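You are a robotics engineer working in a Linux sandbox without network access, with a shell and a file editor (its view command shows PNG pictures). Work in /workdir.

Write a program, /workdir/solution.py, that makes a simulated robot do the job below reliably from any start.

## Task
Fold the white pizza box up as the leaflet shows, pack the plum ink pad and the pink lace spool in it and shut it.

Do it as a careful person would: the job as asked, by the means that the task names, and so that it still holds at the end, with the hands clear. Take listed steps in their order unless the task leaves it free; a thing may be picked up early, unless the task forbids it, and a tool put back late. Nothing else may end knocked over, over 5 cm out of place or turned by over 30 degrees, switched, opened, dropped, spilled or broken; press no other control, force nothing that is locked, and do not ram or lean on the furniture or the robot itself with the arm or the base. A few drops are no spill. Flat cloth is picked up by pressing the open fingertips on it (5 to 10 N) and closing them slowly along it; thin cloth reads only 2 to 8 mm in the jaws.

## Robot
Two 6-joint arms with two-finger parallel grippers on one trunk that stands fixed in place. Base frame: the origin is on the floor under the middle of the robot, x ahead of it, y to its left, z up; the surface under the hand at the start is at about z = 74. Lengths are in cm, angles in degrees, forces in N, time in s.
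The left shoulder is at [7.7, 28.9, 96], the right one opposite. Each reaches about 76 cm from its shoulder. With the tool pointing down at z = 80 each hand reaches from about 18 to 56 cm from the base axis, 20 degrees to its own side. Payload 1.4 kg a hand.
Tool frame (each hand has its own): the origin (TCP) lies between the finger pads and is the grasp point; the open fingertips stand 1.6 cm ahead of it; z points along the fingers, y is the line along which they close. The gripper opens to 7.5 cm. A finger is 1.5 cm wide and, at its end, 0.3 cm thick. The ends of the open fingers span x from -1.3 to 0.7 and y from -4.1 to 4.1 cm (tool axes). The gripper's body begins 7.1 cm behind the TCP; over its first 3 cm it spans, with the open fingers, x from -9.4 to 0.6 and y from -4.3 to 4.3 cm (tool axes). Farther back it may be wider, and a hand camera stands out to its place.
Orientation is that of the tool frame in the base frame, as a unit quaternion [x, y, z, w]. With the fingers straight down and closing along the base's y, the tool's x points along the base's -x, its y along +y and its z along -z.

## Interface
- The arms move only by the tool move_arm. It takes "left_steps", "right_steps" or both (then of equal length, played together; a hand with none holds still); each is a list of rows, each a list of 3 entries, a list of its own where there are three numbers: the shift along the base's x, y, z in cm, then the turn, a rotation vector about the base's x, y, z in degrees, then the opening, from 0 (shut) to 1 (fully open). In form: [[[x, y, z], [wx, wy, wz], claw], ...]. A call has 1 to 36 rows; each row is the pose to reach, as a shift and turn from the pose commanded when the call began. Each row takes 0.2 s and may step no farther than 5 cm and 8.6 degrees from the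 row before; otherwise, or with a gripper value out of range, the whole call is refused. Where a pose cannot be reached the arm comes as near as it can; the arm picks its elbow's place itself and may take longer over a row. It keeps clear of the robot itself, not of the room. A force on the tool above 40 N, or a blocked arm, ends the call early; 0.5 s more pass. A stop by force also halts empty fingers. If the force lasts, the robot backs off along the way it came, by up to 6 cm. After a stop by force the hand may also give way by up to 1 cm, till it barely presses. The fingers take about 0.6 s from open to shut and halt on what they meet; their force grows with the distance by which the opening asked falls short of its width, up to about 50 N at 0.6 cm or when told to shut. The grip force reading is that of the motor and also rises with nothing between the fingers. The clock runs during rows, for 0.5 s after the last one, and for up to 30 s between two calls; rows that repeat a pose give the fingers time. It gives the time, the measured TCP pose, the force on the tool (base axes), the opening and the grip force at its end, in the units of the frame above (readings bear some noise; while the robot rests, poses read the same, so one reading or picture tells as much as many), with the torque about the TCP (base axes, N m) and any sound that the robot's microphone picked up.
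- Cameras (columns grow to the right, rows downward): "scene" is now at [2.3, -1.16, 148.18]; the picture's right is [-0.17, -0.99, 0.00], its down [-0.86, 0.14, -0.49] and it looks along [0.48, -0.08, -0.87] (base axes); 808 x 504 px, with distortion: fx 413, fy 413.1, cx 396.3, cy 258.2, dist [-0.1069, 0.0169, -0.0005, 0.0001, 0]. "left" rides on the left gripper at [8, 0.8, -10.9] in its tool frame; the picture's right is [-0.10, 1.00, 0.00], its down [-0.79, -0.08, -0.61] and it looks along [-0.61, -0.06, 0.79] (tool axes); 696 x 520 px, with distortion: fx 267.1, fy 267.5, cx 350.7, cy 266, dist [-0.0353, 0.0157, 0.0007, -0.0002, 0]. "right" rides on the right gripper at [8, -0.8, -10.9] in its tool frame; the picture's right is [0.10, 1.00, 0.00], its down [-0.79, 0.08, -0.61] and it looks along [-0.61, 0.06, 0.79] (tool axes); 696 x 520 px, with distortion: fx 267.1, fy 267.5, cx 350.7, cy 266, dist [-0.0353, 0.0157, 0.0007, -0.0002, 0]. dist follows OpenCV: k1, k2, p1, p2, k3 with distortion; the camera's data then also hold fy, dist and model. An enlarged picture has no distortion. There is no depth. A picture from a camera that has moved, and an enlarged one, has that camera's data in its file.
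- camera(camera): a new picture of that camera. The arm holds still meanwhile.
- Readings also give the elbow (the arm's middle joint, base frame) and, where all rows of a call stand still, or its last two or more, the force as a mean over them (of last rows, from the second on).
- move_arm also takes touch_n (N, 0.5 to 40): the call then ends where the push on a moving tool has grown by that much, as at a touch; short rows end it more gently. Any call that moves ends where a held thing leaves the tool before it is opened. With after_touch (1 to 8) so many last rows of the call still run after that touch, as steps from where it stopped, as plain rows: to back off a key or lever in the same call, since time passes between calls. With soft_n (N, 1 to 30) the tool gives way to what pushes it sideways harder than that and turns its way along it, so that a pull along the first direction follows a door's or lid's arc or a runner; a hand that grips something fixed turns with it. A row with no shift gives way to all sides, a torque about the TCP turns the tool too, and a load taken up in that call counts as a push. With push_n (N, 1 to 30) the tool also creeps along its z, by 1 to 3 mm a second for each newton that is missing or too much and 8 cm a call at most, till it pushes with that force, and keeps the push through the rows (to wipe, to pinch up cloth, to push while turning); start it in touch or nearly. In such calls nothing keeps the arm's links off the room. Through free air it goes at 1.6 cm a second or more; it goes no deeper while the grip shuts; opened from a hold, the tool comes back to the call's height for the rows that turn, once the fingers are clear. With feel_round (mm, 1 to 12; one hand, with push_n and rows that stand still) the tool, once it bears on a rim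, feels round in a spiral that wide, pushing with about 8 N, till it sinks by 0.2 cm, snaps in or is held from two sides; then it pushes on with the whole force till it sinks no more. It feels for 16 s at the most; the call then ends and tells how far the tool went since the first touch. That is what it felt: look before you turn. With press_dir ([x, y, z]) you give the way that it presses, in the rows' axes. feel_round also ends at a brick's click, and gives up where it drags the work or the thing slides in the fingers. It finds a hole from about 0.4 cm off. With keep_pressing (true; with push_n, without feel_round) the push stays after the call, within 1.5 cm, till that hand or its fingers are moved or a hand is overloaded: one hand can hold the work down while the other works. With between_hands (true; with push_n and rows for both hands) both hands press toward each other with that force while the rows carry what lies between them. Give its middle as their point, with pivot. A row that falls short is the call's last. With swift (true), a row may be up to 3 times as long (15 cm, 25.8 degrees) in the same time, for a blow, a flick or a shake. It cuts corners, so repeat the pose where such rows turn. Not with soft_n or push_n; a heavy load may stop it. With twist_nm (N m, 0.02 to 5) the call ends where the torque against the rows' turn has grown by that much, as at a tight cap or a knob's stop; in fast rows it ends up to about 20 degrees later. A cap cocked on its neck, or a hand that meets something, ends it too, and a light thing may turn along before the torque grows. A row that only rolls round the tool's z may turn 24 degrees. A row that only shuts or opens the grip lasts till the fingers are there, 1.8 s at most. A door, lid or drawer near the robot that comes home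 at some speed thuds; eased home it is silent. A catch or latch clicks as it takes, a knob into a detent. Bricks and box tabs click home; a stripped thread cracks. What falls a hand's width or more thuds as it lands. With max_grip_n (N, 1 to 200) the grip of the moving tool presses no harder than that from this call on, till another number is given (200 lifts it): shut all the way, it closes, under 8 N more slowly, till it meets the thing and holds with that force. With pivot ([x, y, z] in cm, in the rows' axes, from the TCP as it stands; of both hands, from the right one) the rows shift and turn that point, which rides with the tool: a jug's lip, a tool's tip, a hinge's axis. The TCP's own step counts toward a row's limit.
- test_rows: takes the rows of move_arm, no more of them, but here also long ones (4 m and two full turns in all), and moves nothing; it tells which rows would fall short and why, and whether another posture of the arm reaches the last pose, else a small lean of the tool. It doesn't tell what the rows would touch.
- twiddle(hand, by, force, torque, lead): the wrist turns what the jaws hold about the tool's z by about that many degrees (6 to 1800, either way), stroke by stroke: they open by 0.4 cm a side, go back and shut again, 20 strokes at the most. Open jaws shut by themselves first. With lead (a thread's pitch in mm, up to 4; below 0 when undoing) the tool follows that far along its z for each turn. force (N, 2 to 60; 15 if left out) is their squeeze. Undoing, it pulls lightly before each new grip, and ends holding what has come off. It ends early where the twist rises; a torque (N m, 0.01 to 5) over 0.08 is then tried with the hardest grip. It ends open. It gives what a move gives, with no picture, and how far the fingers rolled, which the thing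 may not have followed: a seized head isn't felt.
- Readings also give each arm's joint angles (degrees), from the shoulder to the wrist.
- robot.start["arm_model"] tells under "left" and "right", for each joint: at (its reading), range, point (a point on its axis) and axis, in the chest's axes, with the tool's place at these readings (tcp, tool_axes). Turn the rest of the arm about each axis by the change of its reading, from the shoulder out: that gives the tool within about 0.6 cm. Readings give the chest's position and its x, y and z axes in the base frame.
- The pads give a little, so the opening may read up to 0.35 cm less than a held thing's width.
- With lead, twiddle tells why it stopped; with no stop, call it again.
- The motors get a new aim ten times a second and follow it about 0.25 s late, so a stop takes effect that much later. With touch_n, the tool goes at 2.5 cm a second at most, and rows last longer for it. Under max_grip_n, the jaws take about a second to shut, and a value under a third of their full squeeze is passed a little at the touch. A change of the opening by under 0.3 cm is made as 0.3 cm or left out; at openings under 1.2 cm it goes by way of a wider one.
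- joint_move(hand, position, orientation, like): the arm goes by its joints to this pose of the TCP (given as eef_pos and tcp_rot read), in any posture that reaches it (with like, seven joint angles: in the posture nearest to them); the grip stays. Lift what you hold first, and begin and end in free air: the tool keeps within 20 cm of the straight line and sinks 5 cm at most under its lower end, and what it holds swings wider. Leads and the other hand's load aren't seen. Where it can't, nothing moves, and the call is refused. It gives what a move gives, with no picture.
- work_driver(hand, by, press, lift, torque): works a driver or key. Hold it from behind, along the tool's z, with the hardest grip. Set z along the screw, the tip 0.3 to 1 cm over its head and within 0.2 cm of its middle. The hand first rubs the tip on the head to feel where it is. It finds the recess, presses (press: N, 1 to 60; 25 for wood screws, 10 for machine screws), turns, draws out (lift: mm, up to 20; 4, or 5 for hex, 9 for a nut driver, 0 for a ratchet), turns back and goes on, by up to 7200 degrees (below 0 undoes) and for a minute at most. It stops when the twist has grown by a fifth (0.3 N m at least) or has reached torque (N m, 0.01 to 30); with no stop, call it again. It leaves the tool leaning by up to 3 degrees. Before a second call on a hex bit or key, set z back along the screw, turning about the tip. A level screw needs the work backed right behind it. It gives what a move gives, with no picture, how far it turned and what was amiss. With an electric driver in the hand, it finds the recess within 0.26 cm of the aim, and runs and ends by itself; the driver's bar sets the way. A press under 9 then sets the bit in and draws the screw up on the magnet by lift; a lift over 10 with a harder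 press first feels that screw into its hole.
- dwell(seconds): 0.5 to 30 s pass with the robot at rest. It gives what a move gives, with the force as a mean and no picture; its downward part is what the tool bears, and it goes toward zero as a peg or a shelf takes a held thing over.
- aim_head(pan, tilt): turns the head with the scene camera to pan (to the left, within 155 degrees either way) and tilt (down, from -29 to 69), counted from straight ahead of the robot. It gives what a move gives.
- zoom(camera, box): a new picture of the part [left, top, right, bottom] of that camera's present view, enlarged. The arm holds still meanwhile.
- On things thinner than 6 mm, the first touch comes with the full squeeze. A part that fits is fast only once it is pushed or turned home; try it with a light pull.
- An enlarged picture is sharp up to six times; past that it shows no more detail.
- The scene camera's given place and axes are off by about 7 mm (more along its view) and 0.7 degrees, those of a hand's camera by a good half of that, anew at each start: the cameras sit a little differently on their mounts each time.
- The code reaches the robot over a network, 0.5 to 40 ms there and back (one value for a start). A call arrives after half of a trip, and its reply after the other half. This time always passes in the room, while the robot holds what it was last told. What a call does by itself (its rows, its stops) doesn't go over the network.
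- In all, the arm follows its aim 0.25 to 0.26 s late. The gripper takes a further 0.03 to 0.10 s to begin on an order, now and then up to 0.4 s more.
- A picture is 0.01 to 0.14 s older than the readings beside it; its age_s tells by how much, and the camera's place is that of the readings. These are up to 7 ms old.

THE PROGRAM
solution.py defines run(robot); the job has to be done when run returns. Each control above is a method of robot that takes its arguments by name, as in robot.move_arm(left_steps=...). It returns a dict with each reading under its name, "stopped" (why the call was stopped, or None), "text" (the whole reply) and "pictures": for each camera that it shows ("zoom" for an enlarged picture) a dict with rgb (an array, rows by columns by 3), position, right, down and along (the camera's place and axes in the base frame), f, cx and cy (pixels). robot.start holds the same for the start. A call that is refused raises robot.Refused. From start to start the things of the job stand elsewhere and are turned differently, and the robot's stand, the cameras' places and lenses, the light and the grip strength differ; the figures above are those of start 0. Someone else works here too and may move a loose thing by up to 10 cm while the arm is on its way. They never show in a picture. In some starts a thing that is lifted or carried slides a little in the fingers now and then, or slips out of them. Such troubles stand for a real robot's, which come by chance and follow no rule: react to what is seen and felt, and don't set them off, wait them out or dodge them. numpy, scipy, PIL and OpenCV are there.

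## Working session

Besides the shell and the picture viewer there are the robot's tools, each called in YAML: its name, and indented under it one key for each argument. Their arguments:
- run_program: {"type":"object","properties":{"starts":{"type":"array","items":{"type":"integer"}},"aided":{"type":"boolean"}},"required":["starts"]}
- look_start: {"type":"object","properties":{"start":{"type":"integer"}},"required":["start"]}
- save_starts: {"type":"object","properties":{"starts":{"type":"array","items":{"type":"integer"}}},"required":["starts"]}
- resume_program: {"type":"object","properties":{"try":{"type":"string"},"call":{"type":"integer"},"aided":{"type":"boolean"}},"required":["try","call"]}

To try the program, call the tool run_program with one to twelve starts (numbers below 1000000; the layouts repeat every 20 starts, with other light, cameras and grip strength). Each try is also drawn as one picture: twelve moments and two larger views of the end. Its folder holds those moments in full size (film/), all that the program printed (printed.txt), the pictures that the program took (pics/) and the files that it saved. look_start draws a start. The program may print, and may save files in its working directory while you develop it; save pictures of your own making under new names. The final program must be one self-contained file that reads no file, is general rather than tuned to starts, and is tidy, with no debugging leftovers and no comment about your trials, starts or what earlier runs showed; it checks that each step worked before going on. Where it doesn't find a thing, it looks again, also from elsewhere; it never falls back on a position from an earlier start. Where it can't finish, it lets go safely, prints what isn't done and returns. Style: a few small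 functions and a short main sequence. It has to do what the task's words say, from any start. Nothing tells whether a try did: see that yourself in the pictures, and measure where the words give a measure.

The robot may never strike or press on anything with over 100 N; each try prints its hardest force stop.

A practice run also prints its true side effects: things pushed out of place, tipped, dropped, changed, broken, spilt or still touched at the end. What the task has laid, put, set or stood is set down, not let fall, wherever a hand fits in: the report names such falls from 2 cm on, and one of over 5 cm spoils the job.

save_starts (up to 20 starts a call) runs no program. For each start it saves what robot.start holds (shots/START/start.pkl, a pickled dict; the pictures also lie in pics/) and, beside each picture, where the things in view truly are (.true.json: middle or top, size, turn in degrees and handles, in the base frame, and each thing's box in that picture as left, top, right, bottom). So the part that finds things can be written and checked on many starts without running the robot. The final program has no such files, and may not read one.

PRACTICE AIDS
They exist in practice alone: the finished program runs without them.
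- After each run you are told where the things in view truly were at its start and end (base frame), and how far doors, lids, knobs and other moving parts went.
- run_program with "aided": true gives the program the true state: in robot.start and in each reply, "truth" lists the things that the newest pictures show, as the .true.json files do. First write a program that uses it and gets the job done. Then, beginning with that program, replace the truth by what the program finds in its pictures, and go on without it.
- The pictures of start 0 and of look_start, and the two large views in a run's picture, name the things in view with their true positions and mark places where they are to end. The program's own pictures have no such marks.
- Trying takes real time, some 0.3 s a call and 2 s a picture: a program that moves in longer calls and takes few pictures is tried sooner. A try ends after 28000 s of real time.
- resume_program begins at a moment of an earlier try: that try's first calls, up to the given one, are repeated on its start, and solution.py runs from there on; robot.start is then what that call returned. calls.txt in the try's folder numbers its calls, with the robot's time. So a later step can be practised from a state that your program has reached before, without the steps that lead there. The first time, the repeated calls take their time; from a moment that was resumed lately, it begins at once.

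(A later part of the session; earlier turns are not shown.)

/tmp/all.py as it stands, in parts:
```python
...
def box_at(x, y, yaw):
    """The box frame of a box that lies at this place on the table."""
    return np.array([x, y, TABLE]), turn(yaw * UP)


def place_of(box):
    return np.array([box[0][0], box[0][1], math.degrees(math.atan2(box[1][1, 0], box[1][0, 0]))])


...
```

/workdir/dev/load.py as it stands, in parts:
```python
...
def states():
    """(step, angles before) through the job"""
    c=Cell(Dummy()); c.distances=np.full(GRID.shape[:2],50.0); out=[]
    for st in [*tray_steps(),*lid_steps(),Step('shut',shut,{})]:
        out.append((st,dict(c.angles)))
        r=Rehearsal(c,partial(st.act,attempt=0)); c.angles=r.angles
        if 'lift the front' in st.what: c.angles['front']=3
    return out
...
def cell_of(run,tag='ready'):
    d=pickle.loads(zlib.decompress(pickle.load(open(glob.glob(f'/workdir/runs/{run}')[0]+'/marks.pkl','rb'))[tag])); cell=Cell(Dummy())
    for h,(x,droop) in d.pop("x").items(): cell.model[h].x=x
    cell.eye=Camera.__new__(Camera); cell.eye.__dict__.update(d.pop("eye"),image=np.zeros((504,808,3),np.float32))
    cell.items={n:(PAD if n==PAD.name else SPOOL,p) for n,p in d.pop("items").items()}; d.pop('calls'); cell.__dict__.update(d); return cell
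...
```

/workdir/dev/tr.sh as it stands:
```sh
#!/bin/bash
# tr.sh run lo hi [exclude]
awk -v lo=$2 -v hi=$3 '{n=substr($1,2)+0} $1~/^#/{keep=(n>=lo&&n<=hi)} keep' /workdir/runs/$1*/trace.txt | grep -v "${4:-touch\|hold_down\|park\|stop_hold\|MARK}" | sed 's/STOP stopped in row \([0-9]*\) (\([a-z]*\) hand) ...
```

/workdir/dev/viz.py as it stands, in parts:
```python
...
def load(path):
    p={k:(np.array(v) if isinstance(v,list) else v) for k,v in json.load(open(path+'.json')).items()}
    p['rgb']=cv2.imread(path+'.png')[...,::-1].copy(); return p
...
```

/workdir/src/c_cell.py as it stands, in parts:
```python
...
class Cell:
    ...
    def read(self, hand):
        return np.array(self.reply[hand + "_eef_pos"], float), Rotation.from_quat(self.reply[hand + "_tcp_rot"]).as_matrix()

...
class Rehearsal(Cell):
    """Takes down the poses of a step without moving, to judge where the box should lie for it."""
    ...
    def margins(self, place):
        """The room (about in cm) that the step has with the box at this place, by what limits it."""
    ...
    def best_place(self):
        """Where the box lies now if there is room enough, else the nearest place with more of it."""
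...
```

run_program:
  starts: [23,26]
  aided: true

```text
start 23: the program ran to its end; ended at 1476 s after 625 calls; force stops 0; side effects: none; picture: runs/084_start23/film.png
truly, at the start (base frame, cm): white pizza box middle [33.2, -2.0, 74.1], turned -173.0 degrees; plum ink pad middle [32.8, 25.6, 74.8], turned -114.0 degrees; white pizza box inside top [33.2, -2.2, 74.3], turned -173.0 degrees; pink lace spool middle [30.4, -40.6, 74.9], turned -97.0 degrees; white pizza box right back ear middle [23.5, -13.6, 74.1], turned to 0.0 degrees (shut 90.0, open 0.0); white pizza box back wall middle [34.5, -12.2, 74.1], turned to -0.0 degrees (shut 90.0, open 0.0); white pizza box right lid wing middle [25.8, -23.5, 74.1], turned to 0.0 degrees (shut 90.0, open 0.0); white pizza box lid middle [35.7, -22.0, 74.1], turned to 0.0 degrees (shut 90.0, open 0.0); white pizza box right front ear middle [20.9, 7.0, 74.1], turned to -0.0 degrees (shut 90.0, open 0.0); white pizza box front wall middle [31.9, 8.3, 74.1], turned to -0.0 degrees (shut 90.0, open 0.0); white pizza box wall top middle [31.6, 11.0, 74.1], turned to -0.0 degrees (shut 90.0, open 0.0); white pizza box inner wall middle [31.2, 13.6, 74.1], turned to 0.0 degrees (shut 90.0, open 0.0); white pizza box right side middle [22.2, -3.4, 74.1], turned to 0.0 degrees (shut 90.0, open 0.0); white pizza box lid flap middle [36.8, -31.2, 74.1], turned to 0.0 degrees (shut 90.0, open 0.0); white pizza box left lid wing middle [45.7, -21.0, 74.1], turned to 0.0 degrees (shut 90.0, open 0.0); white pizza box left back ear middle [45.4, -10.8, 74.1], turned to 0.0 degrees (shut 90.0, open 0.0)
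truly, at the end (base frame, cm): white pizza box middle [45.2, 8.0, 74.1], turned -175.0 degrees; plum ink pad middle [47.3, 10.4, 75.1], turned -85.0 degrees; pink t-shirt middle [51.5, 45.7, 76.2], its own corners (two of the hem, then the upper outer ends) [[53.8, 40.6, 74.3], [50.9, 46.1, 74.2], [57.7, 48.9, 74.1], [40.0, 41.3, 74.1]], the middle of its top edge [48.0, 50.2, 74.2], 22% lying open; white pizza box wall top middle [44.5, 15.6, 79.0], turned to 89.3 degrees (shut 90.0, open 0.0); white pizza box front wall middle [44.5, 15.9, 76.6], turned to 89.4 degrees (shut 90.0, open 0.0); white pizza box inner wall middle [44.6, 15.2, 76.6], turned to 90.3 degrees (shut 90.0, open 0.0); white pizza box lid flap middle [44.6, 14.7, 76.3], turned to 84.2 degrees (shut 90.0, open 0.0); white pizza box right side middle [36.6, 7.2, 76.6], turned to 89.6 degrees (shut 90.0, open 0.0); white pizza box right lid wing middle [37.1, 6.8, 76.8], turned to 89.1 degrees (shut 90.0, open 0.0); white pizza box lid middle [45.3, 7.3, 78.6], turned to 95.0 degrees (shut 90.0, open 0.0)
truly, parts that move: white pizza box right back ear turns from 90 (shut) to 0 (open) degrees: 0 at the start, -56.4 to 151.9 on the way, 93.5 at the end; white pizza box back wall turns from 90 (shut) to 0 (open) degrees: -0 at the start, -2.7 to 90.6 on the way, 87.5 at the end; white pizza box right lid wing turns from 90 (shut) to 0 (open) degrees: 0 at the start, -0.4 to 151.2 on the way, 89.1 at the end; white pizza box lid turns from 90 (shut) to 0 (open) degrees: 0 at the start, -1.6 to 95 on the way, 95 at the end; white pizza box right front ear turns from 90 (shut) to 0 (open) degrees: -0 at the start, -56.4 to 152.9 on the way, 89.6 at the end; white pizza box front wall turns from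 90 (shut) to 0 (open) degrees: -0 at the start, -2.2 to 91.6 on the way, 89.4 at the end; white pizza box wall top turns from 90 (shut) to 0 (open) degrees: -0 at the start, -0.1 to 97.3 on the way, 89.3 at the end; white pizza box inner wall turns from 90 (shut) to 0 (open) degrees: 0 at the start, -1.2 to 109.1 on the way, 90.3 at the end
ALL DONE 625

start 26: the program ran to its end; ended at 431 s after 239 calls; force stops 17, the hardest at 84 N; side effects: kit box left side is still touched; picture: runs/084_start26/film.png
truly, at the start (base frame, cm): white pizza box middle [51.2, 12.3, 74.1], turned -169.0 degrees; plum ink pad middle [57.1, 42.5, 74.8], turned -116.0 degrees; white pizza box inside top [51.2, 12.2, 74.3], turned -169.0 degrees; pink lace spool middle [50.6, -30.6, 74.9], turned -113.0 degrees; white pizza box right front ear middle [38.3, 20.5, 74.1], turned to -0.0 degrees (shut 90.0, open 0.0); white pizza box right side middle [40.3, 10.2, 74.1], turned to 0.0 degrees (shut 90.0, open 0.0); white pizza box wall top middle [48.6, 25.2, 74.1], turned to -0.0 degrees (shut 90.0, open 0.0); white pizza box front wall middle [49.1, 22.5, 74.1], turned to -0.0 degrees (shut 90.0, open 0.0); white pizza box inner wall middle [48.1, 27.8, 74.1], turned to 0.0 degrees (shut 90.0, open 0.0); white pizza box right back ear middle [42.3, 0.1, 74.1], turned to 0.0 degrees (shut 90.0, open 0.0); white pizza box left front ear middle [59.9, 24.8, 74.1], turned to -0.0 degrees (shut 90.0, open 0.0); white pizza box back wall middle [53.2, 2.2, 74.1], turned to -0.0 degrees (shut 90.0, open 0.0); white pizza box left side middle [62.0, 14.5, 74.1], turned to 0.0 degrees (shut 90.0, open 0.0); white pizza box right lid wing middle [45.3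, -9.7, 74.1], turned to 0.0 degrees (shut 90.0, open 0.0); white pizza box left back ear middle [64.0, 4.4, 74.1], turned to 0.0 degrees (shut 90.0, open 0.0); white pizza box lid middle [55.1, -7.4, 74.1], turned to 0.0 degrees (shut 90.0, open 0.0)
truly, at the end (base frame, cm): white pizza box middle [26.1, -0.7, 7.6], turned -12.0 degrees; plum ink pad middle [57.1, 42.5, 74.8], turned -116.0 degrees; white pizza box inside top [26.0, -0.9, 7.5], turned -12.0 degrees; pink lace spool middle [50.6, -30.6, 74.9], turned -113.0 degrees
truly, parts that move: white pizza box right front ear turns from 90 (shut) to 0 (open) degrees: -0 at the start, -0 to -0 on the way, 0 at the end; white pizza box right side turns from 90 (shut) to 0 (open) degrees: 0 at the start, 0 to 38.4 on the way, 36.5 at the end; white pizza box wall top turns from 90 (shut) to 0 (open) degrees: -0 at the start, -0 to -0 on the way, -0 at the end; white pizza box front wall turns from 90 (shut) to 0 (open) degrees: -0 at the start, -0 to 0.9 on the way, 0.4 at the end; white pizza box inner wall turns from 90 (shut) to 0 (open) degrees: 0 at the start, 0 to 0 on the way, -0 at the end; white pizza box right back ear turns from 90 (shut) to 0 (open) degrees: 0 at the start, 0 to 1.4 on the way, 1.3 at the end; white pizza box left front ear turns from 90 (shut) to 0 (open) degrees: -0 at the start, -0 to 0.3 on the way, 0.2 at the end; white pizza box back wall turns from 90 (shut) to 0 (open) degrees: -0 at the start, -0 to 12.1 on the way, 10.7 at the end
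UNFINISHED stand the far side up 239
```

View /workdir/runs/084_start26/film.png

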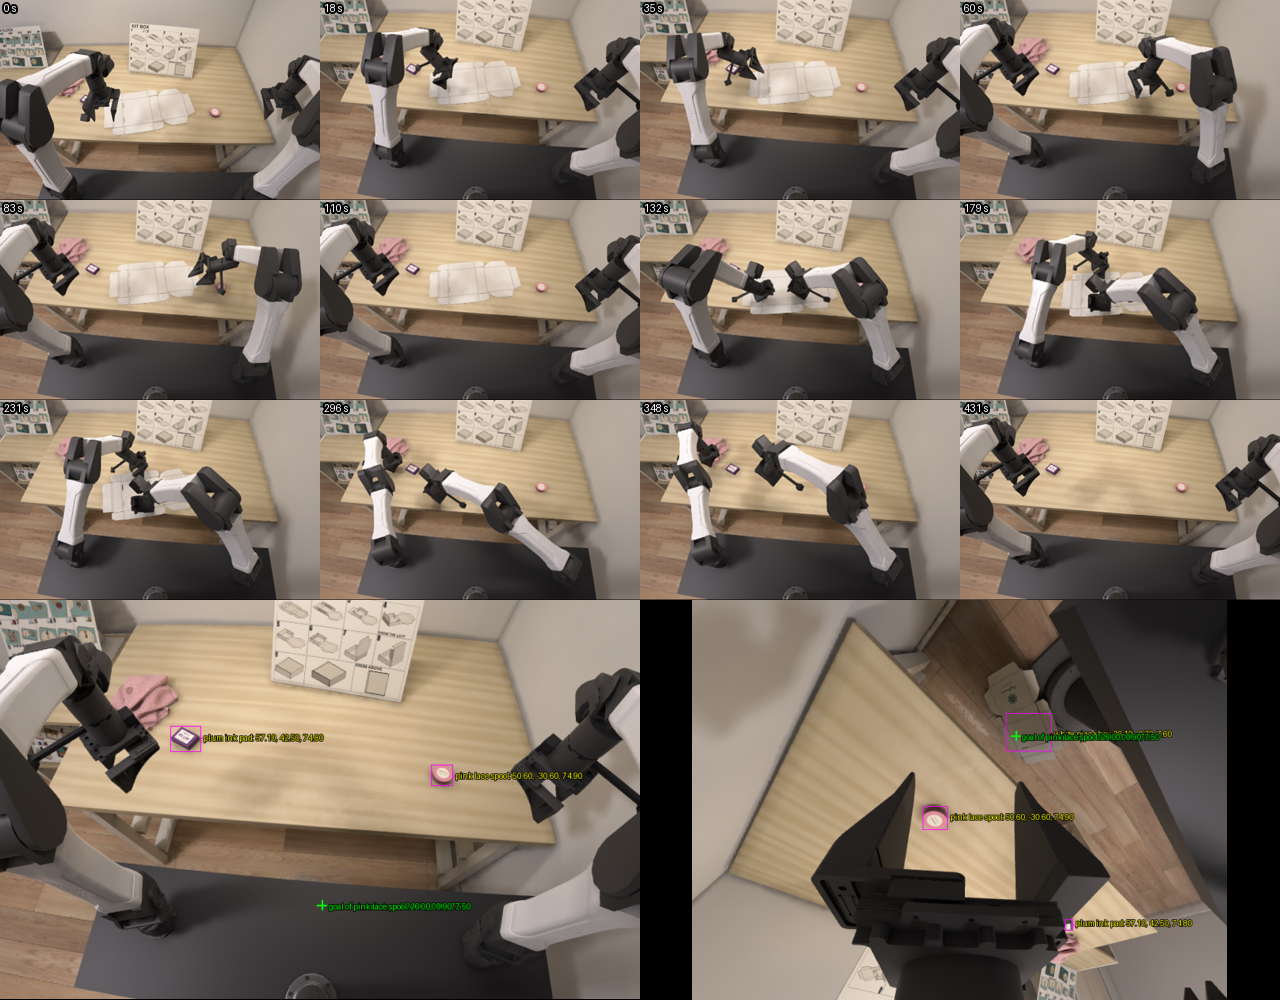

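```bash
cd /workdir; grep "==\|Stopped" runs/084_start23/trace.txt; dev/tr.sh 084_start26 66 185 "touch\|park\|stop_hold\|MARK\|let_go" | cut -c1-140
```

```text
== find the flat box #0-7
== measure the left arm #7-37
== measure the right arm #37-67
== move the plum ink pad out of the way #67-80
== move the pink lace spool out of the way #80-81
== crease the near side #81-118 at [35. -2. 9.] near=10
== crease the far side #118-148 at [36. 0. 11.] far=12
== stand the far side up #148-175 at [36. 0. 11.] far=94
== stand the near side up #175-235 at [40. 4. -10.] near=91/92
== fold the far front ear in #235-251 at [40. 4. -10.] ffe=90/90
== fold the near front ear in #251-266 at [40. 4. -10.] nfe=90/90
== fold the far back ear in #266-308 at [39. 5. -4.] fbe=91
== fold the near back ear in #308-337 at [40. 2. -3.] nbe=91/90
== lift the front #337-372 at [40. 1. -5.] front=0/0 inner=9/2
== raise the front wall #372-387 at [40. 1. -4.] front=33/52
== lock the inner wall #387-529 at [34. 4. 1.] front=89/89
== raise the back wall #529-544 at [34. 4. 1.] back=42/43
== fold the near wing in #544-555 at [42. 13. -2.] nw=93/90
== fold the far wing in #555-566 at [40. 12. -13.] fw=86
== fold the flap in #566-576 at [44. 8. 5.] flap=64
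== pack the plum ink pad #576-592
== pack the pink lace spool #592-609
== shut the lid #609-625 at [44. 7. 5.] back=89 back=89 lid=94/95
#67 look [51.4 12.8 11.5] [0.2 0.4 0.5] fit 1.00
== measure the right arm #37-67
Stopped: the plum ink pad is not in sight
Stopped: the plum ink pad is not in sight
Stopped: the plum ink pad is not in sight
== move the plum ink pad out of the way #67-89
== move the pink lace spool out of the way #89-90
#91 drag<make_room L[-3.79 5.64 10.68]|3 w0.0 R[-3.97 -15.03 10.57]|7 w0.0 [51.2 12.3 11 0 ]
#92 look [51.4 12.7 11.5] [0.2 0.4 0.5] fit 1.00
#93 drag<make_room L[-3.7 5.67 2.59]|3 w0.0 R[-3.72 -15.03 2.84]|5 w0.0 [51.2 12.3 11 0 ]
#101 drag<make_room L[-10.08 10.16 1.92]|7 w0.0 R[-11.3 -10.32 1.88]|6 w0.0 [45.2 14.6 9 0 ]
#102 drag<make_room L[-10.06 10.22 10.54]|4 w0.0 R[-11.4 -10.61 10.29]|3 w0.0 [45.2 14.6 9 0 ]
#104 look [45.4 15 8.7] [0.2 0.4 -0.3] fit 1.00
#105 drag<make_room L[-3.73 5.61 10.8 ]|2 w0.0 R[-3.9 -15.37 10.7 ]|7 w0.0 [45.2 14.6 9 0 ]
#106 look [45.4 15 8.7] [0.2 0.4 -0.3] fit 1.00
#107 drag<make_room L[-3.73 5.63 2.8 ]|4 w0.0 R[-3.8 -15.23 2.97]|3 w0.0 [45.2 14.6 9 0 ]
#114 drag<make_room L[-5.42 5.89 1.83]|11 w0.0 R[-5.53 -14.86 1.84]|5 w0.0 [43.9 14.7 8 0 ]
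#115 drag<make_room L[-4.94 5.73 10.41]|2 w0.0 R[-5.74 -14.97 10.41]|3 w0.0 [43.9 14.7 8 0 ]
#117 look [44.1 15.1 8.2] [0.2 0.4 0.2] fit 1.00
#118 hold_down<crease_side R[-9.98 -4.09 10.68]|6 w0.0 [43.9 14.7 8 0 ] F[ 0.2 0.5 -1.3]
#119 look [44.1 15.1 8.2] [0.2 0.4 0.2] fit 1.00
#120 hold_down<crease_side R[-9.96 -4 1.99]|2 w0.0 [43.9 14.7 8 0 ] F[ 0.6 0.8 -3.3]
#121 hold_down<crease_side R[-9.88 -4.2 1.67]|18 w0.0 [43.9 14.7 8 0 ] F[ 2.8 0.2 -14.8]
#122 lift_edge<crease_side L[11.5 -3.43 3.09]|3 w6.0 [43.9 14.7 8 0 ] F[ 0.6 -2.1 -3.8]
#129 lift_edge<crease_side L[11.22 -3.54 1.83]|7 w6.0 [43.9 14.7 8 0 ] F[-0.5 -0 -4.7]
#130 lift_edge<crease_side L[10.2 -3.61 1.72]|7 w6.1 [43.9 14.7 8 0 ] F[-10.6 0.7 -3.9]
#131 lift_edge<crease_side [42 14.5 8 38 ] far=8 near=38 back=12 lid=5 nw=4
#131 lift_edge<crease_side STOP ['left hand out of reach, approached as far as the arm can: row 18 (row 18: the arm would meet the other arm
Stopped: out of reach
#132 withdraw R[-9.9 -4.19 1.68]|20 w0.0 [42 14.5 8 38 ]
#132 withdraw STOP ['right hand out of reach, approached as far as the arm can: row 1 (row 1: the arm would meet the other arm; short by 1.9
Stopped: out of reach
Stopped: out of reach
#134 withdraw [43.9 14.7 8 2 ]
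#134 withdraw STOP ['left hand out of reach, approached as far as the arm can: row 1 (row 1: the arm would meet the other arm; short by 1.4 
Stopped: out of reach
#137 look [44.3 15.3 8.2] [0.4 0.6 0.2] fit 0.99 near=-6/2
#138 hold_down<crease_side R[-12.04 -5.52 8.59]|6 w0.0 [44 14.2 10 0 ] near=9 F[ 0.9 0 21.1]
#139 look [44.5 14.6 10.6] [0.5 0.4 0.6] fit 0.96
#140 hold_down<crease_side R[-12.38 -5.51 1.38]|30 w0.0 [44 14.2 10 4 ] near=4 F[ 5.4 4 -7.3]
#141 hold_down<crease_side R[-12.43 -5.42 1.78]|16 w0.1 [43.9 14.1 9 3 ]
#141 hold_down<crease_side STOP stopped in row 5 (right hand): the force on the tool passed its limit at 43 N (the readings are from after t
Stopped: stopped in row 5 (right hand): the force on the tool passed 
#142 withdraw R[-13.08 -7.96 12.92]|3 w2.0 [42.8 14.2 13 0 ] near=9
#147 look [43.1 14.5 13.5] [0.3 0.3 0.5] fit 1.00 near=8/9
#148 hold_down<crease_side R[-10.02 -3.9 10.79]|2 w0.0 [42.8 14.2 13 0 ] F[ 0.6 0.5 -2.8]
#149 look [43.1 14.5 13.7] [0.3 0.3 0.7] fit 1.00
#150 hold_down<crease_side R[-9.93 -4.04 2.14]|4 w0.0 [42.8 14.2 13 0 ] F[ 1.2 1.4 -6.4]
#151 hold_down<crease_side R[-9.96 -4.2 1.7 ]|18 w0.0 [42.8 14.2 13 4 ] near=4 F[ 3.1 0.4 -15.5]
#152 lift_edge<crease_side L[11.4 -3.51 3.15]|2 w6.0 [42.8 14.2 13 4 ] F[ 0.6 -2.2 -4.6]
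#158 lift_edge<crease_side L[11.21 -3.45 1.83]|8 w6.0 [42.8 14.2 13 1 ] F[-0.4 -0.6 -5.2]
#159 lift_edge<crease_side L[9.92 -3.57 1.76]|9 w6.1 [42.8 14.2 13 1 ] F[-12.2 0.4 -4.9]
#160 lift_edge<crease_side L[4.86 -3.26 14.33]|9 w6.0 [41 13.8 14 38 ] far=7 near=36 back=11 lid=5 nw=4
#160 lift_edge<crease_side STOP ['left hand out of reach, approached as far as the arm can: row 16 (row 16: the arm would meet the other arm
Stopped: out of reach
#161 withdraw R[-11.19 -6.53 13.75]|3 w2.0 [24.2 0 165 150 ] heard: thud
#163 withdraw [25.6 -0.6 168 150 ]
Stopped: the box does not look as it should
#168 look [78 60.1 40.6] [52.4 60.7 -127.4] fit -0.15 near=-67
#169 drag<make_room L[-17.46 8.76 9.56]|30 w0.0 R[-53.33 -19.9 6.13]|4 w0.0 [25.6 -0.6 168 150 ]
#169 drag<make_room STOP stopped in row 27 (left hand): the force on the tool passed its limit at 40 N (the readings are from after the []
Stopped: stopped in row 27 (left hand): the force on the tool passed 
#170 withdraw R[-53.3 -19.93 6.16]|4 w0.0 [25.6 -0.6 168 150 ]
#170 withdraw STOP stopped in row 1 (left hand): the force on the tool passed its limit at 40 N (the readings are from after the []
Stopped: stopped in row 1 (left hand): the force on the tool passed i
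Stopped: stopped in row 2 (left hand): the force on the tool passed i
#172 withdraw L[-21.38 10.03 2.98]|7 w0.6 [25.6 -0.6 168 150 ]
#172 withdraw STOP stopped in row 2 (left hand): the force on the tool passed its limit at 40 N (the readings are from after the []
Stopped: stopped in row 2 (left hand): the force on the tool passed i
Stopped: the box does not look as it should
#177 look [71.5 69.8 169.2] [45.8 70.4 1.2] fit 0.69 near=74
== crease the near side #90-177 at [72 70 169.] near=74
#178 drag<make_room L[9.12 15.08 7.16]|35 w0.0 R[24.83 53.31 3.23]|2 w0.0 [25.7 -0.6 168 150 ]
Stopped: the box does not look as it should
#181 look [74.5 70.7 138.9] [48.8 71.3 -29.1] fit 0.33
#182 withdraw R[-4.95 64.69 13.35]|3 w2.0 [25.7 -0.6 168 150 ]
#185 withdraw [25.7 -0.7 168 150 ]
```

```bash
cd /workdir && dev/tr.sh 084_start23 355 529 "touch\|park\|stop_hold\|MARK\|let_go\|drag" | cut -c1-135
```

```text
#355 look [39.8 1.5 -3.9] [-1.2 -0.5 0.1] fit 0.95 inner=0/-0
#356 hold_down<lift_front R[0.06 -5.12 10.64]|1 w1.5 [41 2 -4 0.] F[ 0.1 1.6 -2.3]
#357 look [39.8 1.5 -3.9] [-1.2 -0.5 0.1] fit 0.94
#358 hold_down<lift_front R[0.1 -5 1.97]|2 w0.0 [41 2 -4 0.] F[ 0.5 3 -5.4]
#359 hold_down<lift_front R[-0.14 -5.13 1.62]|15 w0.0 [41 2 -4 0.] F[ -0 4.9 -18.1]
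#360 lift_edge<lift_front L[-0.08 15.96 2.83]|3 w6.0 [41 2.1 -4 0 ] F[-0.9 0.4 2.5]
#363 lift_edge<lift_front L[-0.33 15.86 1.88]|5 w6.0 [41 2.1 -4 0 ] F[ 1.3 -1 -7.3]
#364 lift_edge<lift_front L[-0.35 14.51 2.01]|15 w6.1 [41 2.1 -4 0 ] F[ 1.7 -15.7 -8.1]
#365 lift_edge<lift_front L[-0.07 13.36 5.13]|12 w6.1 [41.1 1.7 -5 0 ] top=19 inner=15 F[ -0.4 -11.5 2.6]
#367 lift_edge<lift_front L[0.04 17.42 10.72]|2 w6.0 [41.1 1.7 -5 0 ] top=6 inner=2 F[-1.9 0.3 5.2]
#372 look [39.9 1.2 -4.6] [-1.2 -0.5 0.4] fit 0.95 inner=9/2
== lift the front #337-372 at [40 1 -5.] front=0/0 inner=9/2
#373 hold_down<Rf R[-0.12 -1.64 10.68]|2 w0.0 [41.1 1.7 -5 0 ] F[ 0.3 1.8 -2.2]
#374 look [39.8 1.2 -4.6] [-1.3 -0.5 0.4] fit 0.93
#375 hold_down<Rf R[-0.25 -1.75 1.81]|5 w0.0 [41.1 1.8 -5 0 ] F[ 0.5 3 -3.8]
#376 hold_down<Rf R[-0.65 -1.85 1.37]|20 w0.0 [41.1 1.8 -5 0 ] F[ -0.3 3.4 -16.2]
#377 Rf L[-0.72 20.65 4.94]|3 w5.4 [41.1 1.8 -5 0 ]
#378 Rf L[-0.77 14.21 3.37]|4 w5.4 [41.1 1.8 -5 0 ] front=5 top=10 inner=5
#379 Rf L[-0.85 6.75 9.26]|8 w5.5 [41.1 1.8 -5 0 ] front=91 top=15
#380 Rf L[-1.08 6.47 8.15]|32 w5.4 [41.1 1.8 -5 0 ] ffe=117 nfe=117 top=46
#382 Rf L[-0.73 16.21 13.91]|2 w5.4 [41.1 1.8 -5 0 ] ffe=90 nfe=90 front=52 top=26
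#387 look [39.9 1.3 -4.4] [-1.2 -0.5 0.6] fit 0.93 front=33/52
== raise the front wall #372-387 at [40 1 -4.] front=33/52
#389 look [39.9 1.3 -4.9] [-1.2 -0.5 0.1] fit 0.94
#402 look [38.9 4.5 -2.4] [-1.3 -0.5 0.6] fit 0.94
#404 look [38.9 4.5 -2.6] [-1.3 -0.5 0.4] fit 0.95
#417 look [38.3 7.5 -0.3] [-1.3 -0.5 0.7] fit 0.96
#419 look [38.3 7.4 -0.3] [-1.3 -0.6 0.7] fit 0.97
#432 look [37.8 3.8 1.6] [-1.2 -0.5 0.6] fit 0.94
#433 hold_down<rf R[-1.31 -4.51 10.44]|2 w0.0 [39 4.3 1 0 ] F[ 0.3 2.9 -2.9]
#434 look [37.7 3.9 1.6] [-1.3 -0.4 0.6] fit 0.91
#435 hold_down<rf R[-1.12 -4.37 1.78]|4 w0.0 [39 4.4 1 0 ] F[ 0.6 4 -4.8]
#436 hold_down<rf R[-1.39 -4.5 1.45]|16 w0.0 [39 4.4 1 0 ] F[ -0.3 5.2 -17.1]
#437 rf L[-4.66 11.41 6.59]|3 w6.6 [39 4.4 1 0 ] top=28
#438 rf L[-4.62 7.32 7.67]|12 w6.7 [39 4.3 2 0 ] ffe=96 nfe=96 front=91 top=26
#439 rf L[-5.08 7.5 8.66]|1 w4.5 [38.6 1.1 7 0 ] ffe=91 nfe=91 front=57 inner=2
#439 rf left-tool 7 left
#440 rf L[-4.22 7.07 7.45]|6 w3.8 R[-1.47 -4.46 1.33]|24 w0.0 [38.6 1.1 7 0 ] front=65 top=18 inner=-1
#441 rf L[-4.12 5.54 4.91]|30 w3.5 [38.6 1.1 7 0 ] nfe=88 front=48 top=75 inner=13
#442 press<rf L[-4.32 5.79 4.9 ]|29 w3.5 [38.6 1.1 7 0 ] top=78 inner=10
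#443 press<rf L[-4.35 5.95 4.95]|27 w3.5 [38.5 1.1 7 0 ]
#449 press<rf L[-4.59 7.29 4.01]|4 w0.8 [36.1 -1.6 1 0 ] front=15 top=62 inner=4
#450 press<rf L[-4.83 7.17 2.73]|12 w1.8 [36.1 -1.6 1 0 ] front=0 top=79 inner=7
#451 press<rf L[-4.57 7.28 4.06]|4 w0.8 [35.5 -1.5 1 0 ] front=18 top=59 inner=2 back=-0
#452 press<rf L[-4.91 7 2.51]|11 w1.8 [35.4 -1.9 1 0 ] front=-0 top=78 inner=6 lid=0
#453 press<rf L[-4.74 7.25 3.96]|5 w0.6 [35 -1.5 1 0 ] front=17 top=62
#454 press<rf L[-5.02 7.1 2.36]|11 w1.8 [35 -1.5 1 0 ] front=-0 top=84
#455 press<rf L[-4.64 7.21 4.09]|4 w0.9 [34.7 -1.5 1 0 ] front=20 top=56 inner=2
#456 press<rf L[-4.93 7.12 2.18]|10 w1.8 [34.7 -1.6 1 0 ] front=-0 top=78 inner=6
#457 press<rf L[-4.72 7.18 4.02]|5 w0.7 [34.3 -1.6 1 0 ] front=18 top=60 inner=5
#458 press<rf L[-5.14 7 1.97]|3 w1.8 [34 -2 1 0.] front=0 top=69
#459 rf L[-4.76 6.59 14.72]|2 w6.0 [34 -2 1 0.] front=16 top=50 inner=2
#463 look [32.8 -2.6 1.2] [-1.2 -0.6 0.2] fit 0.96 front=5/16
#464 hold_down<rf R[-1.46 -4.4 10.46]|2 w0.0 [34 -2 1 0.] F[ 0.8 3.5 -3.6]
#465 look [32.9 -2.4 1.2] [-1.1 -0.4 0.2] fit 0.94
#466 hold_down<rf R[-1.4 -4.38 1.78]|4 w0.0 [34 -2 1 0.] F[ 1.9 8.3 -10.3]
#467 hold_down<rf R[-1.57 -4.48 1.45]|25 w0.0 [34 -2 1 0.] F[ 0.1 5.7 -17.6]
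#468 hold_down<rf R[-1.58 -4.48 1.5 ]|18 w0.0 [34 -2 1 0.] F[ -0.1 4.4 -15.7]
#469 rf L[-4.82 11.78 6.56]|5 w6.6 [34 -2 1 0.] front=26 top=60
#470 rf L[-4.96 6.84 9.13]|7 w6.6 [34 -2 1 0.] near=83 ffe=94 nfe=100 front=91 top=63
#471 rf L[-4.52 7.12 7.95]|5 w3.8 [34 -2 1 0.] near=85 ffe=90 top=73
#472 rf L[-3.89 3.16 4.29]|16 w3.2 [34 -2 1 0.] near=91 nfe=92 top=97 inner=35
#473 press<rf L[-4.21 3.89 4.33]|15 w2.5 [34 -2 1 0.] nfe=90 inner=38
#474 press<rf L[-4.3 4.16 4.33]|18 w2.5 [34 -1.9 1 0 ]
#478 press<rf L[-4.82 7.22 4.1 ]|4 w0.9 [33.2 3.4 -4 0 ] front=72 top=84 inner=29
#479 press<rf L[-4.97 7.05 2.98]|13 w1.8 [33.2 3.8 -4 0 ] front=79 top=51 inner=76
#480 press<rf L[-4.82 7.42 3.96]|2 w0.9 [33.2 4 -4 0 ] front=52 top=56 inner=40
#481 press<rf L[-4.97 6.98 2.03]|3 w1.8 [33.2 4 -4 0 ]
#482 press<rf L[-4.81 7.4 3.91]|4 w0.7 [33.2 4 -4 0 ]
#483 press<rf L[-5.14 7.04 2.03]|2 w1.8 [33.1 4 -4 0 ]
#484 press<rf L[-4.7 7.25 3.95]|3 w0.9 [33.1 4.1 -4 0 ]
#485 press<rf L[-5.09 7.13 2.03]|3 w1.8 [33 4.2 -4 0 ]
#486 press<rf L[-4.73 7.33 3.89]|5 w0.9 [33 4.2 -4 0 ]
#487 press<rf L[-5.08 7.11 2 ]|5 w1.8 [33 4.3 -4 0 ]
#488 rf L[-4.76 6.49 14.6 ]|2 w6.0 [33 4.3 -4 0 ]
#491 look [31.8 3.7 -3.6] [-1.2 -0.6 0.4] fit 0.98 front=51/51
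#493 look [31.8 3.7 -3.6] [-1.2 -0.6 0.4] fit 0.98
#505 look [34.5 4.4 0.7] [-1.2 -0.6 0.7] fit 0.95
#506 hold_down<rf R[-1.32 -4.37 10.47]|3 w0.0 [35.7 5 0 0 ] F[ 0.2 2.2 -1.9]
#507 look [34.5 4.6 0.7] [-1.2 -0.4 0.7] fit 0.93
#508 hold_down<rf R[-1.32 -4.34 1.75]|4 w0.0 [35.7 5 0 0 ] F[ 0.9 4.7 -5.5]
#509 hold_down<rf R[-1.63 -4.42 1.4 ]|18 w0.0 [35.7 5 0 0 ] F[ -0.1 3.6 -14.9]
#510 rf L[-4.78 11.39 6.46]|3 w6.6 [35.7 5 0 0 ]
#511 rf L[-4.63 7.35 7.83]|13 w6.6 [35.7 5 1 0 ] ffe=100 nfe=100 front=91
#512 rf L[-4.64 8.09 6.51]|6 w3.8 [35.6 4.9 1 0 ]
#513 rf L[-4.78 6.53 4.08]|0 w2.9 [35.5 4.9 1 0 ] ffe=90 nfe=90 front=88 top=88 inner=58
#513 rf left-tool 21 left
#514 rf L[-4.58 6.06 3.64]|12 w3.0 R[-1.76 -4.4 1.33]|21 w0.0 [35.5 4.9 1 0 ] front=90
#515 press<rf L[-4.94 6.79 3.3 ]|2 w2.5 [35.4 5 0 0 ] front=89 top=94 inner=62
#515 press<rf left-tool 10 left
#516 press<rf L[-4.86 6.52 3.27]|9 w2.5 R[-1.8 -4.29 1.32]|21 w0.0 [35.4 5 0 0 ] front=90 inner=60
#517 press<rf L[-4.82 6.7 3.43]|5 w2.5 [35.4 5 0 0 ]
#522 press<rf L[-4.55 6.57 3.72]|1 w1.6 [35.5 4 0 0 ] top=70 inner=105
#522 press<rf left-tool 8 left
#523 press<rf L[-4.72 7.25 3.92]|1 w0.9 [35.3 4.7 0 1 ] inner=109
#524 press<rf L[-5.14 7.18 3.23]|17 w1.8 [35.1 4.5 1 0 ] front=91 top=89 inner=90 heard: click, click
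#525 press<rf L[-4.81 7 3.43]|4 w1.8 [35.1 4.4 1 0 ]
#526 rf L[-4.8 6.54 14.66]|3 w6.0 [35.1 4.4 1 0 ]
#529 look [33.9 3.8 0.9] [-1.2 -0.6 -0.1] fit 0.95 front=89/89
== lock the inner wall #387-529 at [34 4 1.] front=89/89
```

```bash
cd /workdir && dev/tr.sh 084_start23 95 235 "touch\|park\|stop_hold\|MARK\|let_go\|drag\|look\|hold_down" | cut -c1-135 | sed 's/\[[0-9. -]*\] \(far\|near\|F\)/\1/'; dev/tr.sh 084_start23 609 625
```

```text
#102 lift_edge<crease_side L[11.61 -3.5 3.06]|2 w6.0 F[-0.1 -1.7 -3.1]
#109 lift_edge<crease_side L[11.29 -3.45 1.8 ]|8 w6.0 F[-0.4 -0.4 -4.9]
#110 lift_edge<crease_side L[9.89 -3.55 1.77]|13 w6.0 F[-9.8 0.3 -4.9]
#111 lift_edge<crease_side near=3 F[-1.6 0.8 1.4]
#113 lift_edge<crease_side F[-0.4 1.4 2.7]
== crease the near side #81-118 at near=10
#137 lift_edge<crease_side R[-11.21 -4.69 2.94]|2 w6.0 F[ 1.5 5.4 -8.8]
#139 lift_edge<crease_side R[-11.48 -4.92 1.64]|5 w6.0 F[ 1.2 2.8 -7 ]
#140 lift_edge<crease_side R[-9.9 -5.15 1.74]|15 w6.1 F[10.9 4.6 -9 ]
#141 lift_edge<crease_side far=44 near=49 back=14 lid=6 fw=5 F[ 3.1 -0.4 -1.2]
#143 lift_edge<crease_side far=2 near=26 back=0 lid=-0 fw=1 F[-0.4 -1.2 1.9]
== crease the far side #118-148 at far=12
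#153 raise_side L[14.71 0.62 4.34]|1 w0.0 F[ 0.3 -0.3 -1 ]
#154 raise_side L[13.16 0.7 4.87]|12 w3.8 far=57 F[-9.3 -0.2 -1.8]
#156 raise_side L[14.51 0.73 2.77]|5 w0.0 far=29 F[-0.3 0.4 0.6]
#157 raise_side L[12.32 0.77 4.36]|9 w7.5 far=100 F[-3.8 1.9 3.8]
#158 raise_side L[11.86 0.75 5.46]|10 w7.5 far=103 F[-4.4 2.2 4.5]
#159 raise_side L[11.44 0.77 5.43]|8 w7.5 far=109 F[-4.7 1.7 3.7]
#160 raise_side L[10.78 0.81 5.27]|4 w7.5 far=118 F[-4.6 1.1 2.1]
#161 raise_side L[10.1 0.79 4.9 ]|8 w7.5 far=130 F[-4.2 0.3 0.3]
#162 raise_side L[9.63 0.78 4.5 ]|8 w7.5 far=137 ffe=-4 fbe=-4 F[-3.6 -1 -2.5]
#163 raise_side L[9.48 0.78 4.31]|10 w7.5 far=139 ffe=-9 fbe=-9 F[-3.1 -2.7 -6.5]
#164 raise_side L[9.32 0.76 4.15]|11 w7.5 far=142 ffe=-15 fbe=-15 F[-2.7 -4.3 -9.7]
#165 raise_side L[9.15 0.76 3.91]|15 w7.5 far=145 ffe=-22 fbe=-22 F[ -2.7 -4.2 -10.5]
#166 raise_side L[9.06 0.78 3.77]|16 w7.5 far=147 ffe=-28 fbe=-28 F[ -2.5 -5.4 -13.6]
#167 raise_side L[8.95 0.8 3.58]|18 w7.5 far=150 ffe=-37 fbe=-37 F[ -2.5 -5.8 -15.2]
#168 raise_side L[8.84 0.53 3.32]|14 w7.5 far=153 ffe=-51 fbe=-51 F[ -3 -3.2 -12.6]
#170 raise_side L[14.52 0.73 10.47]|2 w7.5 far=94 ffe=-39 fbe=-39 F[-0.7 1.7 3.8]
== stand the far side up #148-175 at far=94
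#211 raise_side R[-14.46 -0.76 4.84]|3 w0.0 F[-0.3 4.8 -7.3]
#212 raise_side R[-13.64 -0.83 5.05]|13 w7.4 near=77 F[ 6.8 6.4 -10.3]
#213 raise_side R[-12.17 -0.77 5.27]|4 w7.5 near=96 F[ 3.9 0.5 -0.2]
#214 raise_side R[-11.27 -0.86 5.6 ]|7 w7.5 near=106 F[ 4.1 3.8 -5.3]
#215 raise_side R[-10.3 -0.83 5.14]|8 w7.5 near=122 F[ 3.6 4.9 -6.6]
#216 raise_side R[-9.53 -0.75 4.53]|9 w7.5 near=136 nfe=-2 nbe=-2 F[ 3.4 5.9 -7.7]
#217 raise_side R[-9.38 -0.59 4.3 ]|13 w7.5 near=139 nfe=-8 nbe=-8 F[ 3.6 8.3 -11.3]
#218 raise_side R[-9.27 -0.51 4.06]|13 w7.4 near=142 nfe=-15 nbe=-15 F[ 3.8 8.7 -12.2]
#219 raise_side R[-9.18 -0.49 3.95]|17 w7.4 near=144 nfe=-21 nbe=-21 F[ 4.3 10.3 -15.3]
#220 raise_side R[-9.1 -0.42 3.74]|19 w7.4 near=147 nfe=-28 nbe=-28 F[ 4.5 9.7 -14.9]
#221 raise_side R[-8.97 -0.36 3.64]|18 w7.4 near=149 nfe=-35 nbe=-35 F[ 4.6 8 -12.8]
#222 raise_side R[-8.83 -0.06 3.75]|9 w7.5 [41.1 5 -10 0 ] nfe=-40 nbe=-40 F[ 4.4 3.7 -7.9]
#223 raise_side R[-8.8 -0.05 3.83]|5 w7.5 F[ 3.9 -1.1 -3.7]
#224 raise_side R[-8.8 -0.21 3.88]|6 w7.5 [41.1 5 -10 0 ] nfe=-37 nbe=-37 F[ 3.7 -2.8 -3.7]
#225 raise_side R[-8.79 -0.32 3.84]|8 w7.5 F[ 3.3 -4.3 -3.8]
#226 raise_side R[-8.89 -0.67 3.68]|8 w7.5 [41.1 4.9 -10 0 ] nfe=-39 nbe=-39 F[ 2.9 -4.3 -5.6]
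#227 raise_side R[-8.96 -0.9 3.57]|11 w7.5 near=150 nfe=-43 nbe=-43 F[ 2.9 -2.8 -9 ]
#228 raise_side R[-8.97 -1.03 3.42]|11 w7.5 near=152 nfe=-48 nbe=-48 F[ 2.5 -2.7 -9.9]
#230 raise_side R[-14.49 -0.79 10.69]|2 w7.5 near=92 nfe=-30 nbe=-30 F[ 0.1 -0.6 0.9]
== stand the near side up #175-235 at near=91/92
#610 shut L[0.45 12.79 10.56]|1 w3.3 [45.1 8.1 5 0 ]
#611 look [43.8 7.6 5.1] [-1.3 -0.5 0.1] fit 0.88
#612 shut [45.1 8.1 5 0 ]
#613 shut L[0.1 9.47 5.33]|3 w1.0 R[0.21 -22.58 6.29]|5 w7.5 [45.1 8.1 5 0 ]
#614 shut L[0.12 9.21 5.44]|3 w1.0 R[0.17 -9.36 7.81]|3 w7.5 [45.1 8 5 0 ] back=90 lid=13
#615 shut R[0.06 -5.64 7.26]|8 w7.5 [45.2 8.1 5 0 ] lid=64
#616 shut L[0.17 9.94 10.55]|3 w0.0 R[0.12 -5.87 7.08]|3 w7.5 [45.2 8 5 0 ] lid=65
#617 shut L[0.17 7.36 10.05]|7 w0.0 R[0.16 -5.67 7.19]|9 w7.5 [45.2 8 5 0 ] flap=101
#618 shut L[0.03 7.99 6.31]|6 w0.0 R[0.11 -4.83 6.47]|11 w7.5 [45.2 8 5 0 ] lid=82 flap=103
#619 shut L[-0.9 14.73 13.58]|4 w1.0 R[0.1 -5.21 6.05]|4 w7.5 [45.2 8 5 0 ] back=87 lid=88 flap=90
#620 shut R[-0.01 -4.57 5.53]|14 w7.5 [45.2 8 5 0 ] nbe=94 back=91 lid=92 flap=88
#622 shut [45.2 8 5 0 ] back=88 lid=95 flap=84
#625 look [44 7.4 5.1] [-1.2 -0.6 0.1] fit 0.88 back=89 lid=94/95
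== shut the lid #609-625 at [44 7 5.] back=89 back=89 lid=94/95
calls 625 real 1906s
```

```bash
cd /workdir && python3 - <<'E'
exec(open('/workdir/dev/load.py').read())
c=cell_of('084_start26','move the pink lace spool out of the way'); print(c.table_edge, c.items, place_of(c.box))
for st,ang in states():
    c.angles=ang
    r=Rehearsal(c,partial(st.act,attempt=0)); p=r.best_place(); print(st.what,p,{k:round(float(v),1) for k,v in r.margins(p).items()})
    if 'crease the near' in st.what: print({k:round(float(v),1) for k,v in r.margins(np.array([44.1,15.1,8.2])).items()})
    c.box=box_at(*p)
E
dev/tr.sh 084_start26 67 90 "xxx" | cut -c1-120; cat runs/084_start26/calls.txt | sed -n 66,92p | cut -c1-110
```

```text
33.5 {'plum ink pad': (Item(name='plum ink pad', hand='left', rim=array([[-2.4, -3.4,  0. ],
       [-2.4,  3.4,  0. ],
       [ 2.4, -3.4,  0. ],
       [ 2.4,  3.4,  0. ]]), height=1.7, width=5.0, keep_off=30.5, colour=<function <lambda> at 0x7fac250ff420>), array([ 57.69,  43.18, -33.  ])), 'pink lace spool': (Item(name='pink lace spool', hand='right', rim=array([[ 2.7 ,  0.  ,  0.  ],
       [ 2.54,  0.92,  0.  ],
       [ 2.07,  1.74,  0.  ],
       [ 1.35,  2.34,  0.  ],
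       [ 0.47,  2.66,  0.  ],
       [-0.47,  2.66,  0.  ],
       [-1.35,  2.34,  0.  ],
       [-2.07,  1.74,  0.  ],
       [-2.54,  0.92,  0.  ],
       [-2.7 ,  0.  ,  0.  ],
       [-2.54, -0.92,  0.  ],
       [-2.07, -1.74,  0.  ],
       [-1.35, -2.34,  0.  ],
       [-0.47, -2.66,  0.  ],
       [ 0.47, -2.66,  0.  ],
       [ 1.35, -2.34,  0.  ],
       [ 2.07, -1.74,  0.  ],
       [ 2.54, -0.92,  0.  ]]), height=1.8, width=5.4, keep_off=28.0, colour=<function <lambda> at 0x7fac250ff4c0>), array([ 50.93, -30.07, -62.85]))} [51.35 12.75 11.48]
crease the near side [43.96 15.65  7.22] {'table': 2.0, 'things': 8.2, 'joints': 3.7, 'trunk': 12.3, 'arms': 2.9}
{'table': 2.0, 'things': 8.7, 'joints': 3.7, 'trunk': 12.6, 'arms': 2.8}
crease the far side [42.98 18.33 12.65] {'table': 1.9, 'things': 7.1, 'joints': 2.9, 'trunk': 11.9, 'arms': 1.0}
stand the far side up [42.98 18.33 12.65] {'table': 2.0, 'things': 2.5, 'joints': 4.7, 'trunk': 19.8, 'arms': 1.1}
stand the near side up [ 45.42   9.87 -24.89] {'table': 2.0, 'things': 10.3, 'joints': 3.8, 'trunk': 6.6, 'arms': 1.1}
fold the far front ear in [ 44.66   9.95 -14.17] {'table': 2.0, 'things': 7.9, 'joints': 4.1, 'trunk': 18.0, 'arms': 2.0}
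fold the near front ear in [ 44.66   9.95 -14.17] {'table': 2.0, 'things': 7.9, 'joints': 7.3, 'trunk': 13.2, 'arms': 4.6}
fold the far back ear in [40.19  4.   -6.64] {'table': 2.0, 'things': 3.4, 'joints': 3.0, 'trunk': 12.0, 'arms': 1.3}
fold the near back ear in [40.19  4.   -6.64] {'table': 2.0, 'things': 3.4, 'joints': 2.3, 'trunk': 9.1, 'arms': 4.6}
lift the front [40.19  4.   -6.64] {'table': 2.0, 'things': 3.4, 'joints': 5.4, 'trunk': 9.4, 'arms': 9.0}
raise the front wall [40.19  4.   -6.64] {'table': 2.0, 'things': 3.4, 'joints': 6.8, 'trunk': 9.1, 'arms': 1.7}
lock the inner wall [40.08  7.01  3.41] {'table': 2.0, 'things': 3.9, 'joints': 3.6, 'trunk': 10.4, 'arms': 2.4}
raise the back wall [40.02  6.07 -5.57] {'table': 2.0, 'things': 4.1, 'joints': 4.9, 'trunk': 6.5, 'arms': 6.9}
fold the near wing in [46.43 13.56 -6.22] {'table': 2.0, 'things': 14.2, 'joints': 2.8, 'trunk': 6.5, 'arms': 9.0}
fold the far wing in [ 40.76  12.26 -16.5 ] {'table': 2.0, 'things': 9.7, 'joints': 3.6, 'trunk': 13.1, 'arms': 9.0}
fold the flap in [40.12 16.03 11.16] {'table': 2.0, 'things': 13.4, 'joints': 3.4, 'trunk': 8.0, 'arms': 1.6}
shut [40.12 16.03 11.16] {'table': 2.0, 'things': 3.1, 'joints': 1.6, 'trunk': 5.5, 'arms': 5.9}
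#67 look [51.4 12.8 11.5] [0.2 0.4 0.5] fit 1.00
== measure the right arm #37-67
MARK measure the right arm 67
Stopped: the plum ink pad is not in sight
#73 park<withdraw [51.2 12.3 11 0 ]
#74 park<withdraw [51.2 12.3 11 0 ]
Stopped: the plum ink pad is not in sight
#80 park<withdraw [51.2 12.3 11 0 ]
#81 park<withdraw [51.2 12.3 11 0 ]
Stopped: the plum ink pad is not in sight
#87 park<withdraw [51.2 12.3 11 0 ]
#88 park<withdraw [51.2 12.3 11 0 ]
== move the plum ink pad out of the way #67-89
MARK move the plum ink pad out of the way 89
== move the pink lace spool out of the way #89-90
MARK move the pink lace spool out of the way 90
66 104.2 s move_arm
67 105.1 s zoom
68 105.7 s zoom
69 105.7 s zoom
70 105.8 s camera
71 105.9 s zoom
72 106.0 s camera
73 106.7 s move_arm
74 107.4 s move_arm
75 107.4 s zoom
76 107.5 s zoom
77 107.6 s camera
78 107.7 s zoom
79 107.7 s camera
80 108.5 s move_arm
81 109.2 s move_arm
82 109.2 s zoom
83 109.3 s zoom
84 109.4 s camera
85 109.4 s zoom
86 109.5 s camera
87 110.3 s move_arm
88 111.0 s move_arm
89 111.0 s zoom
90 111.1 s zoom
91 118.9 s move_arm
92 119.0 s zoom
```

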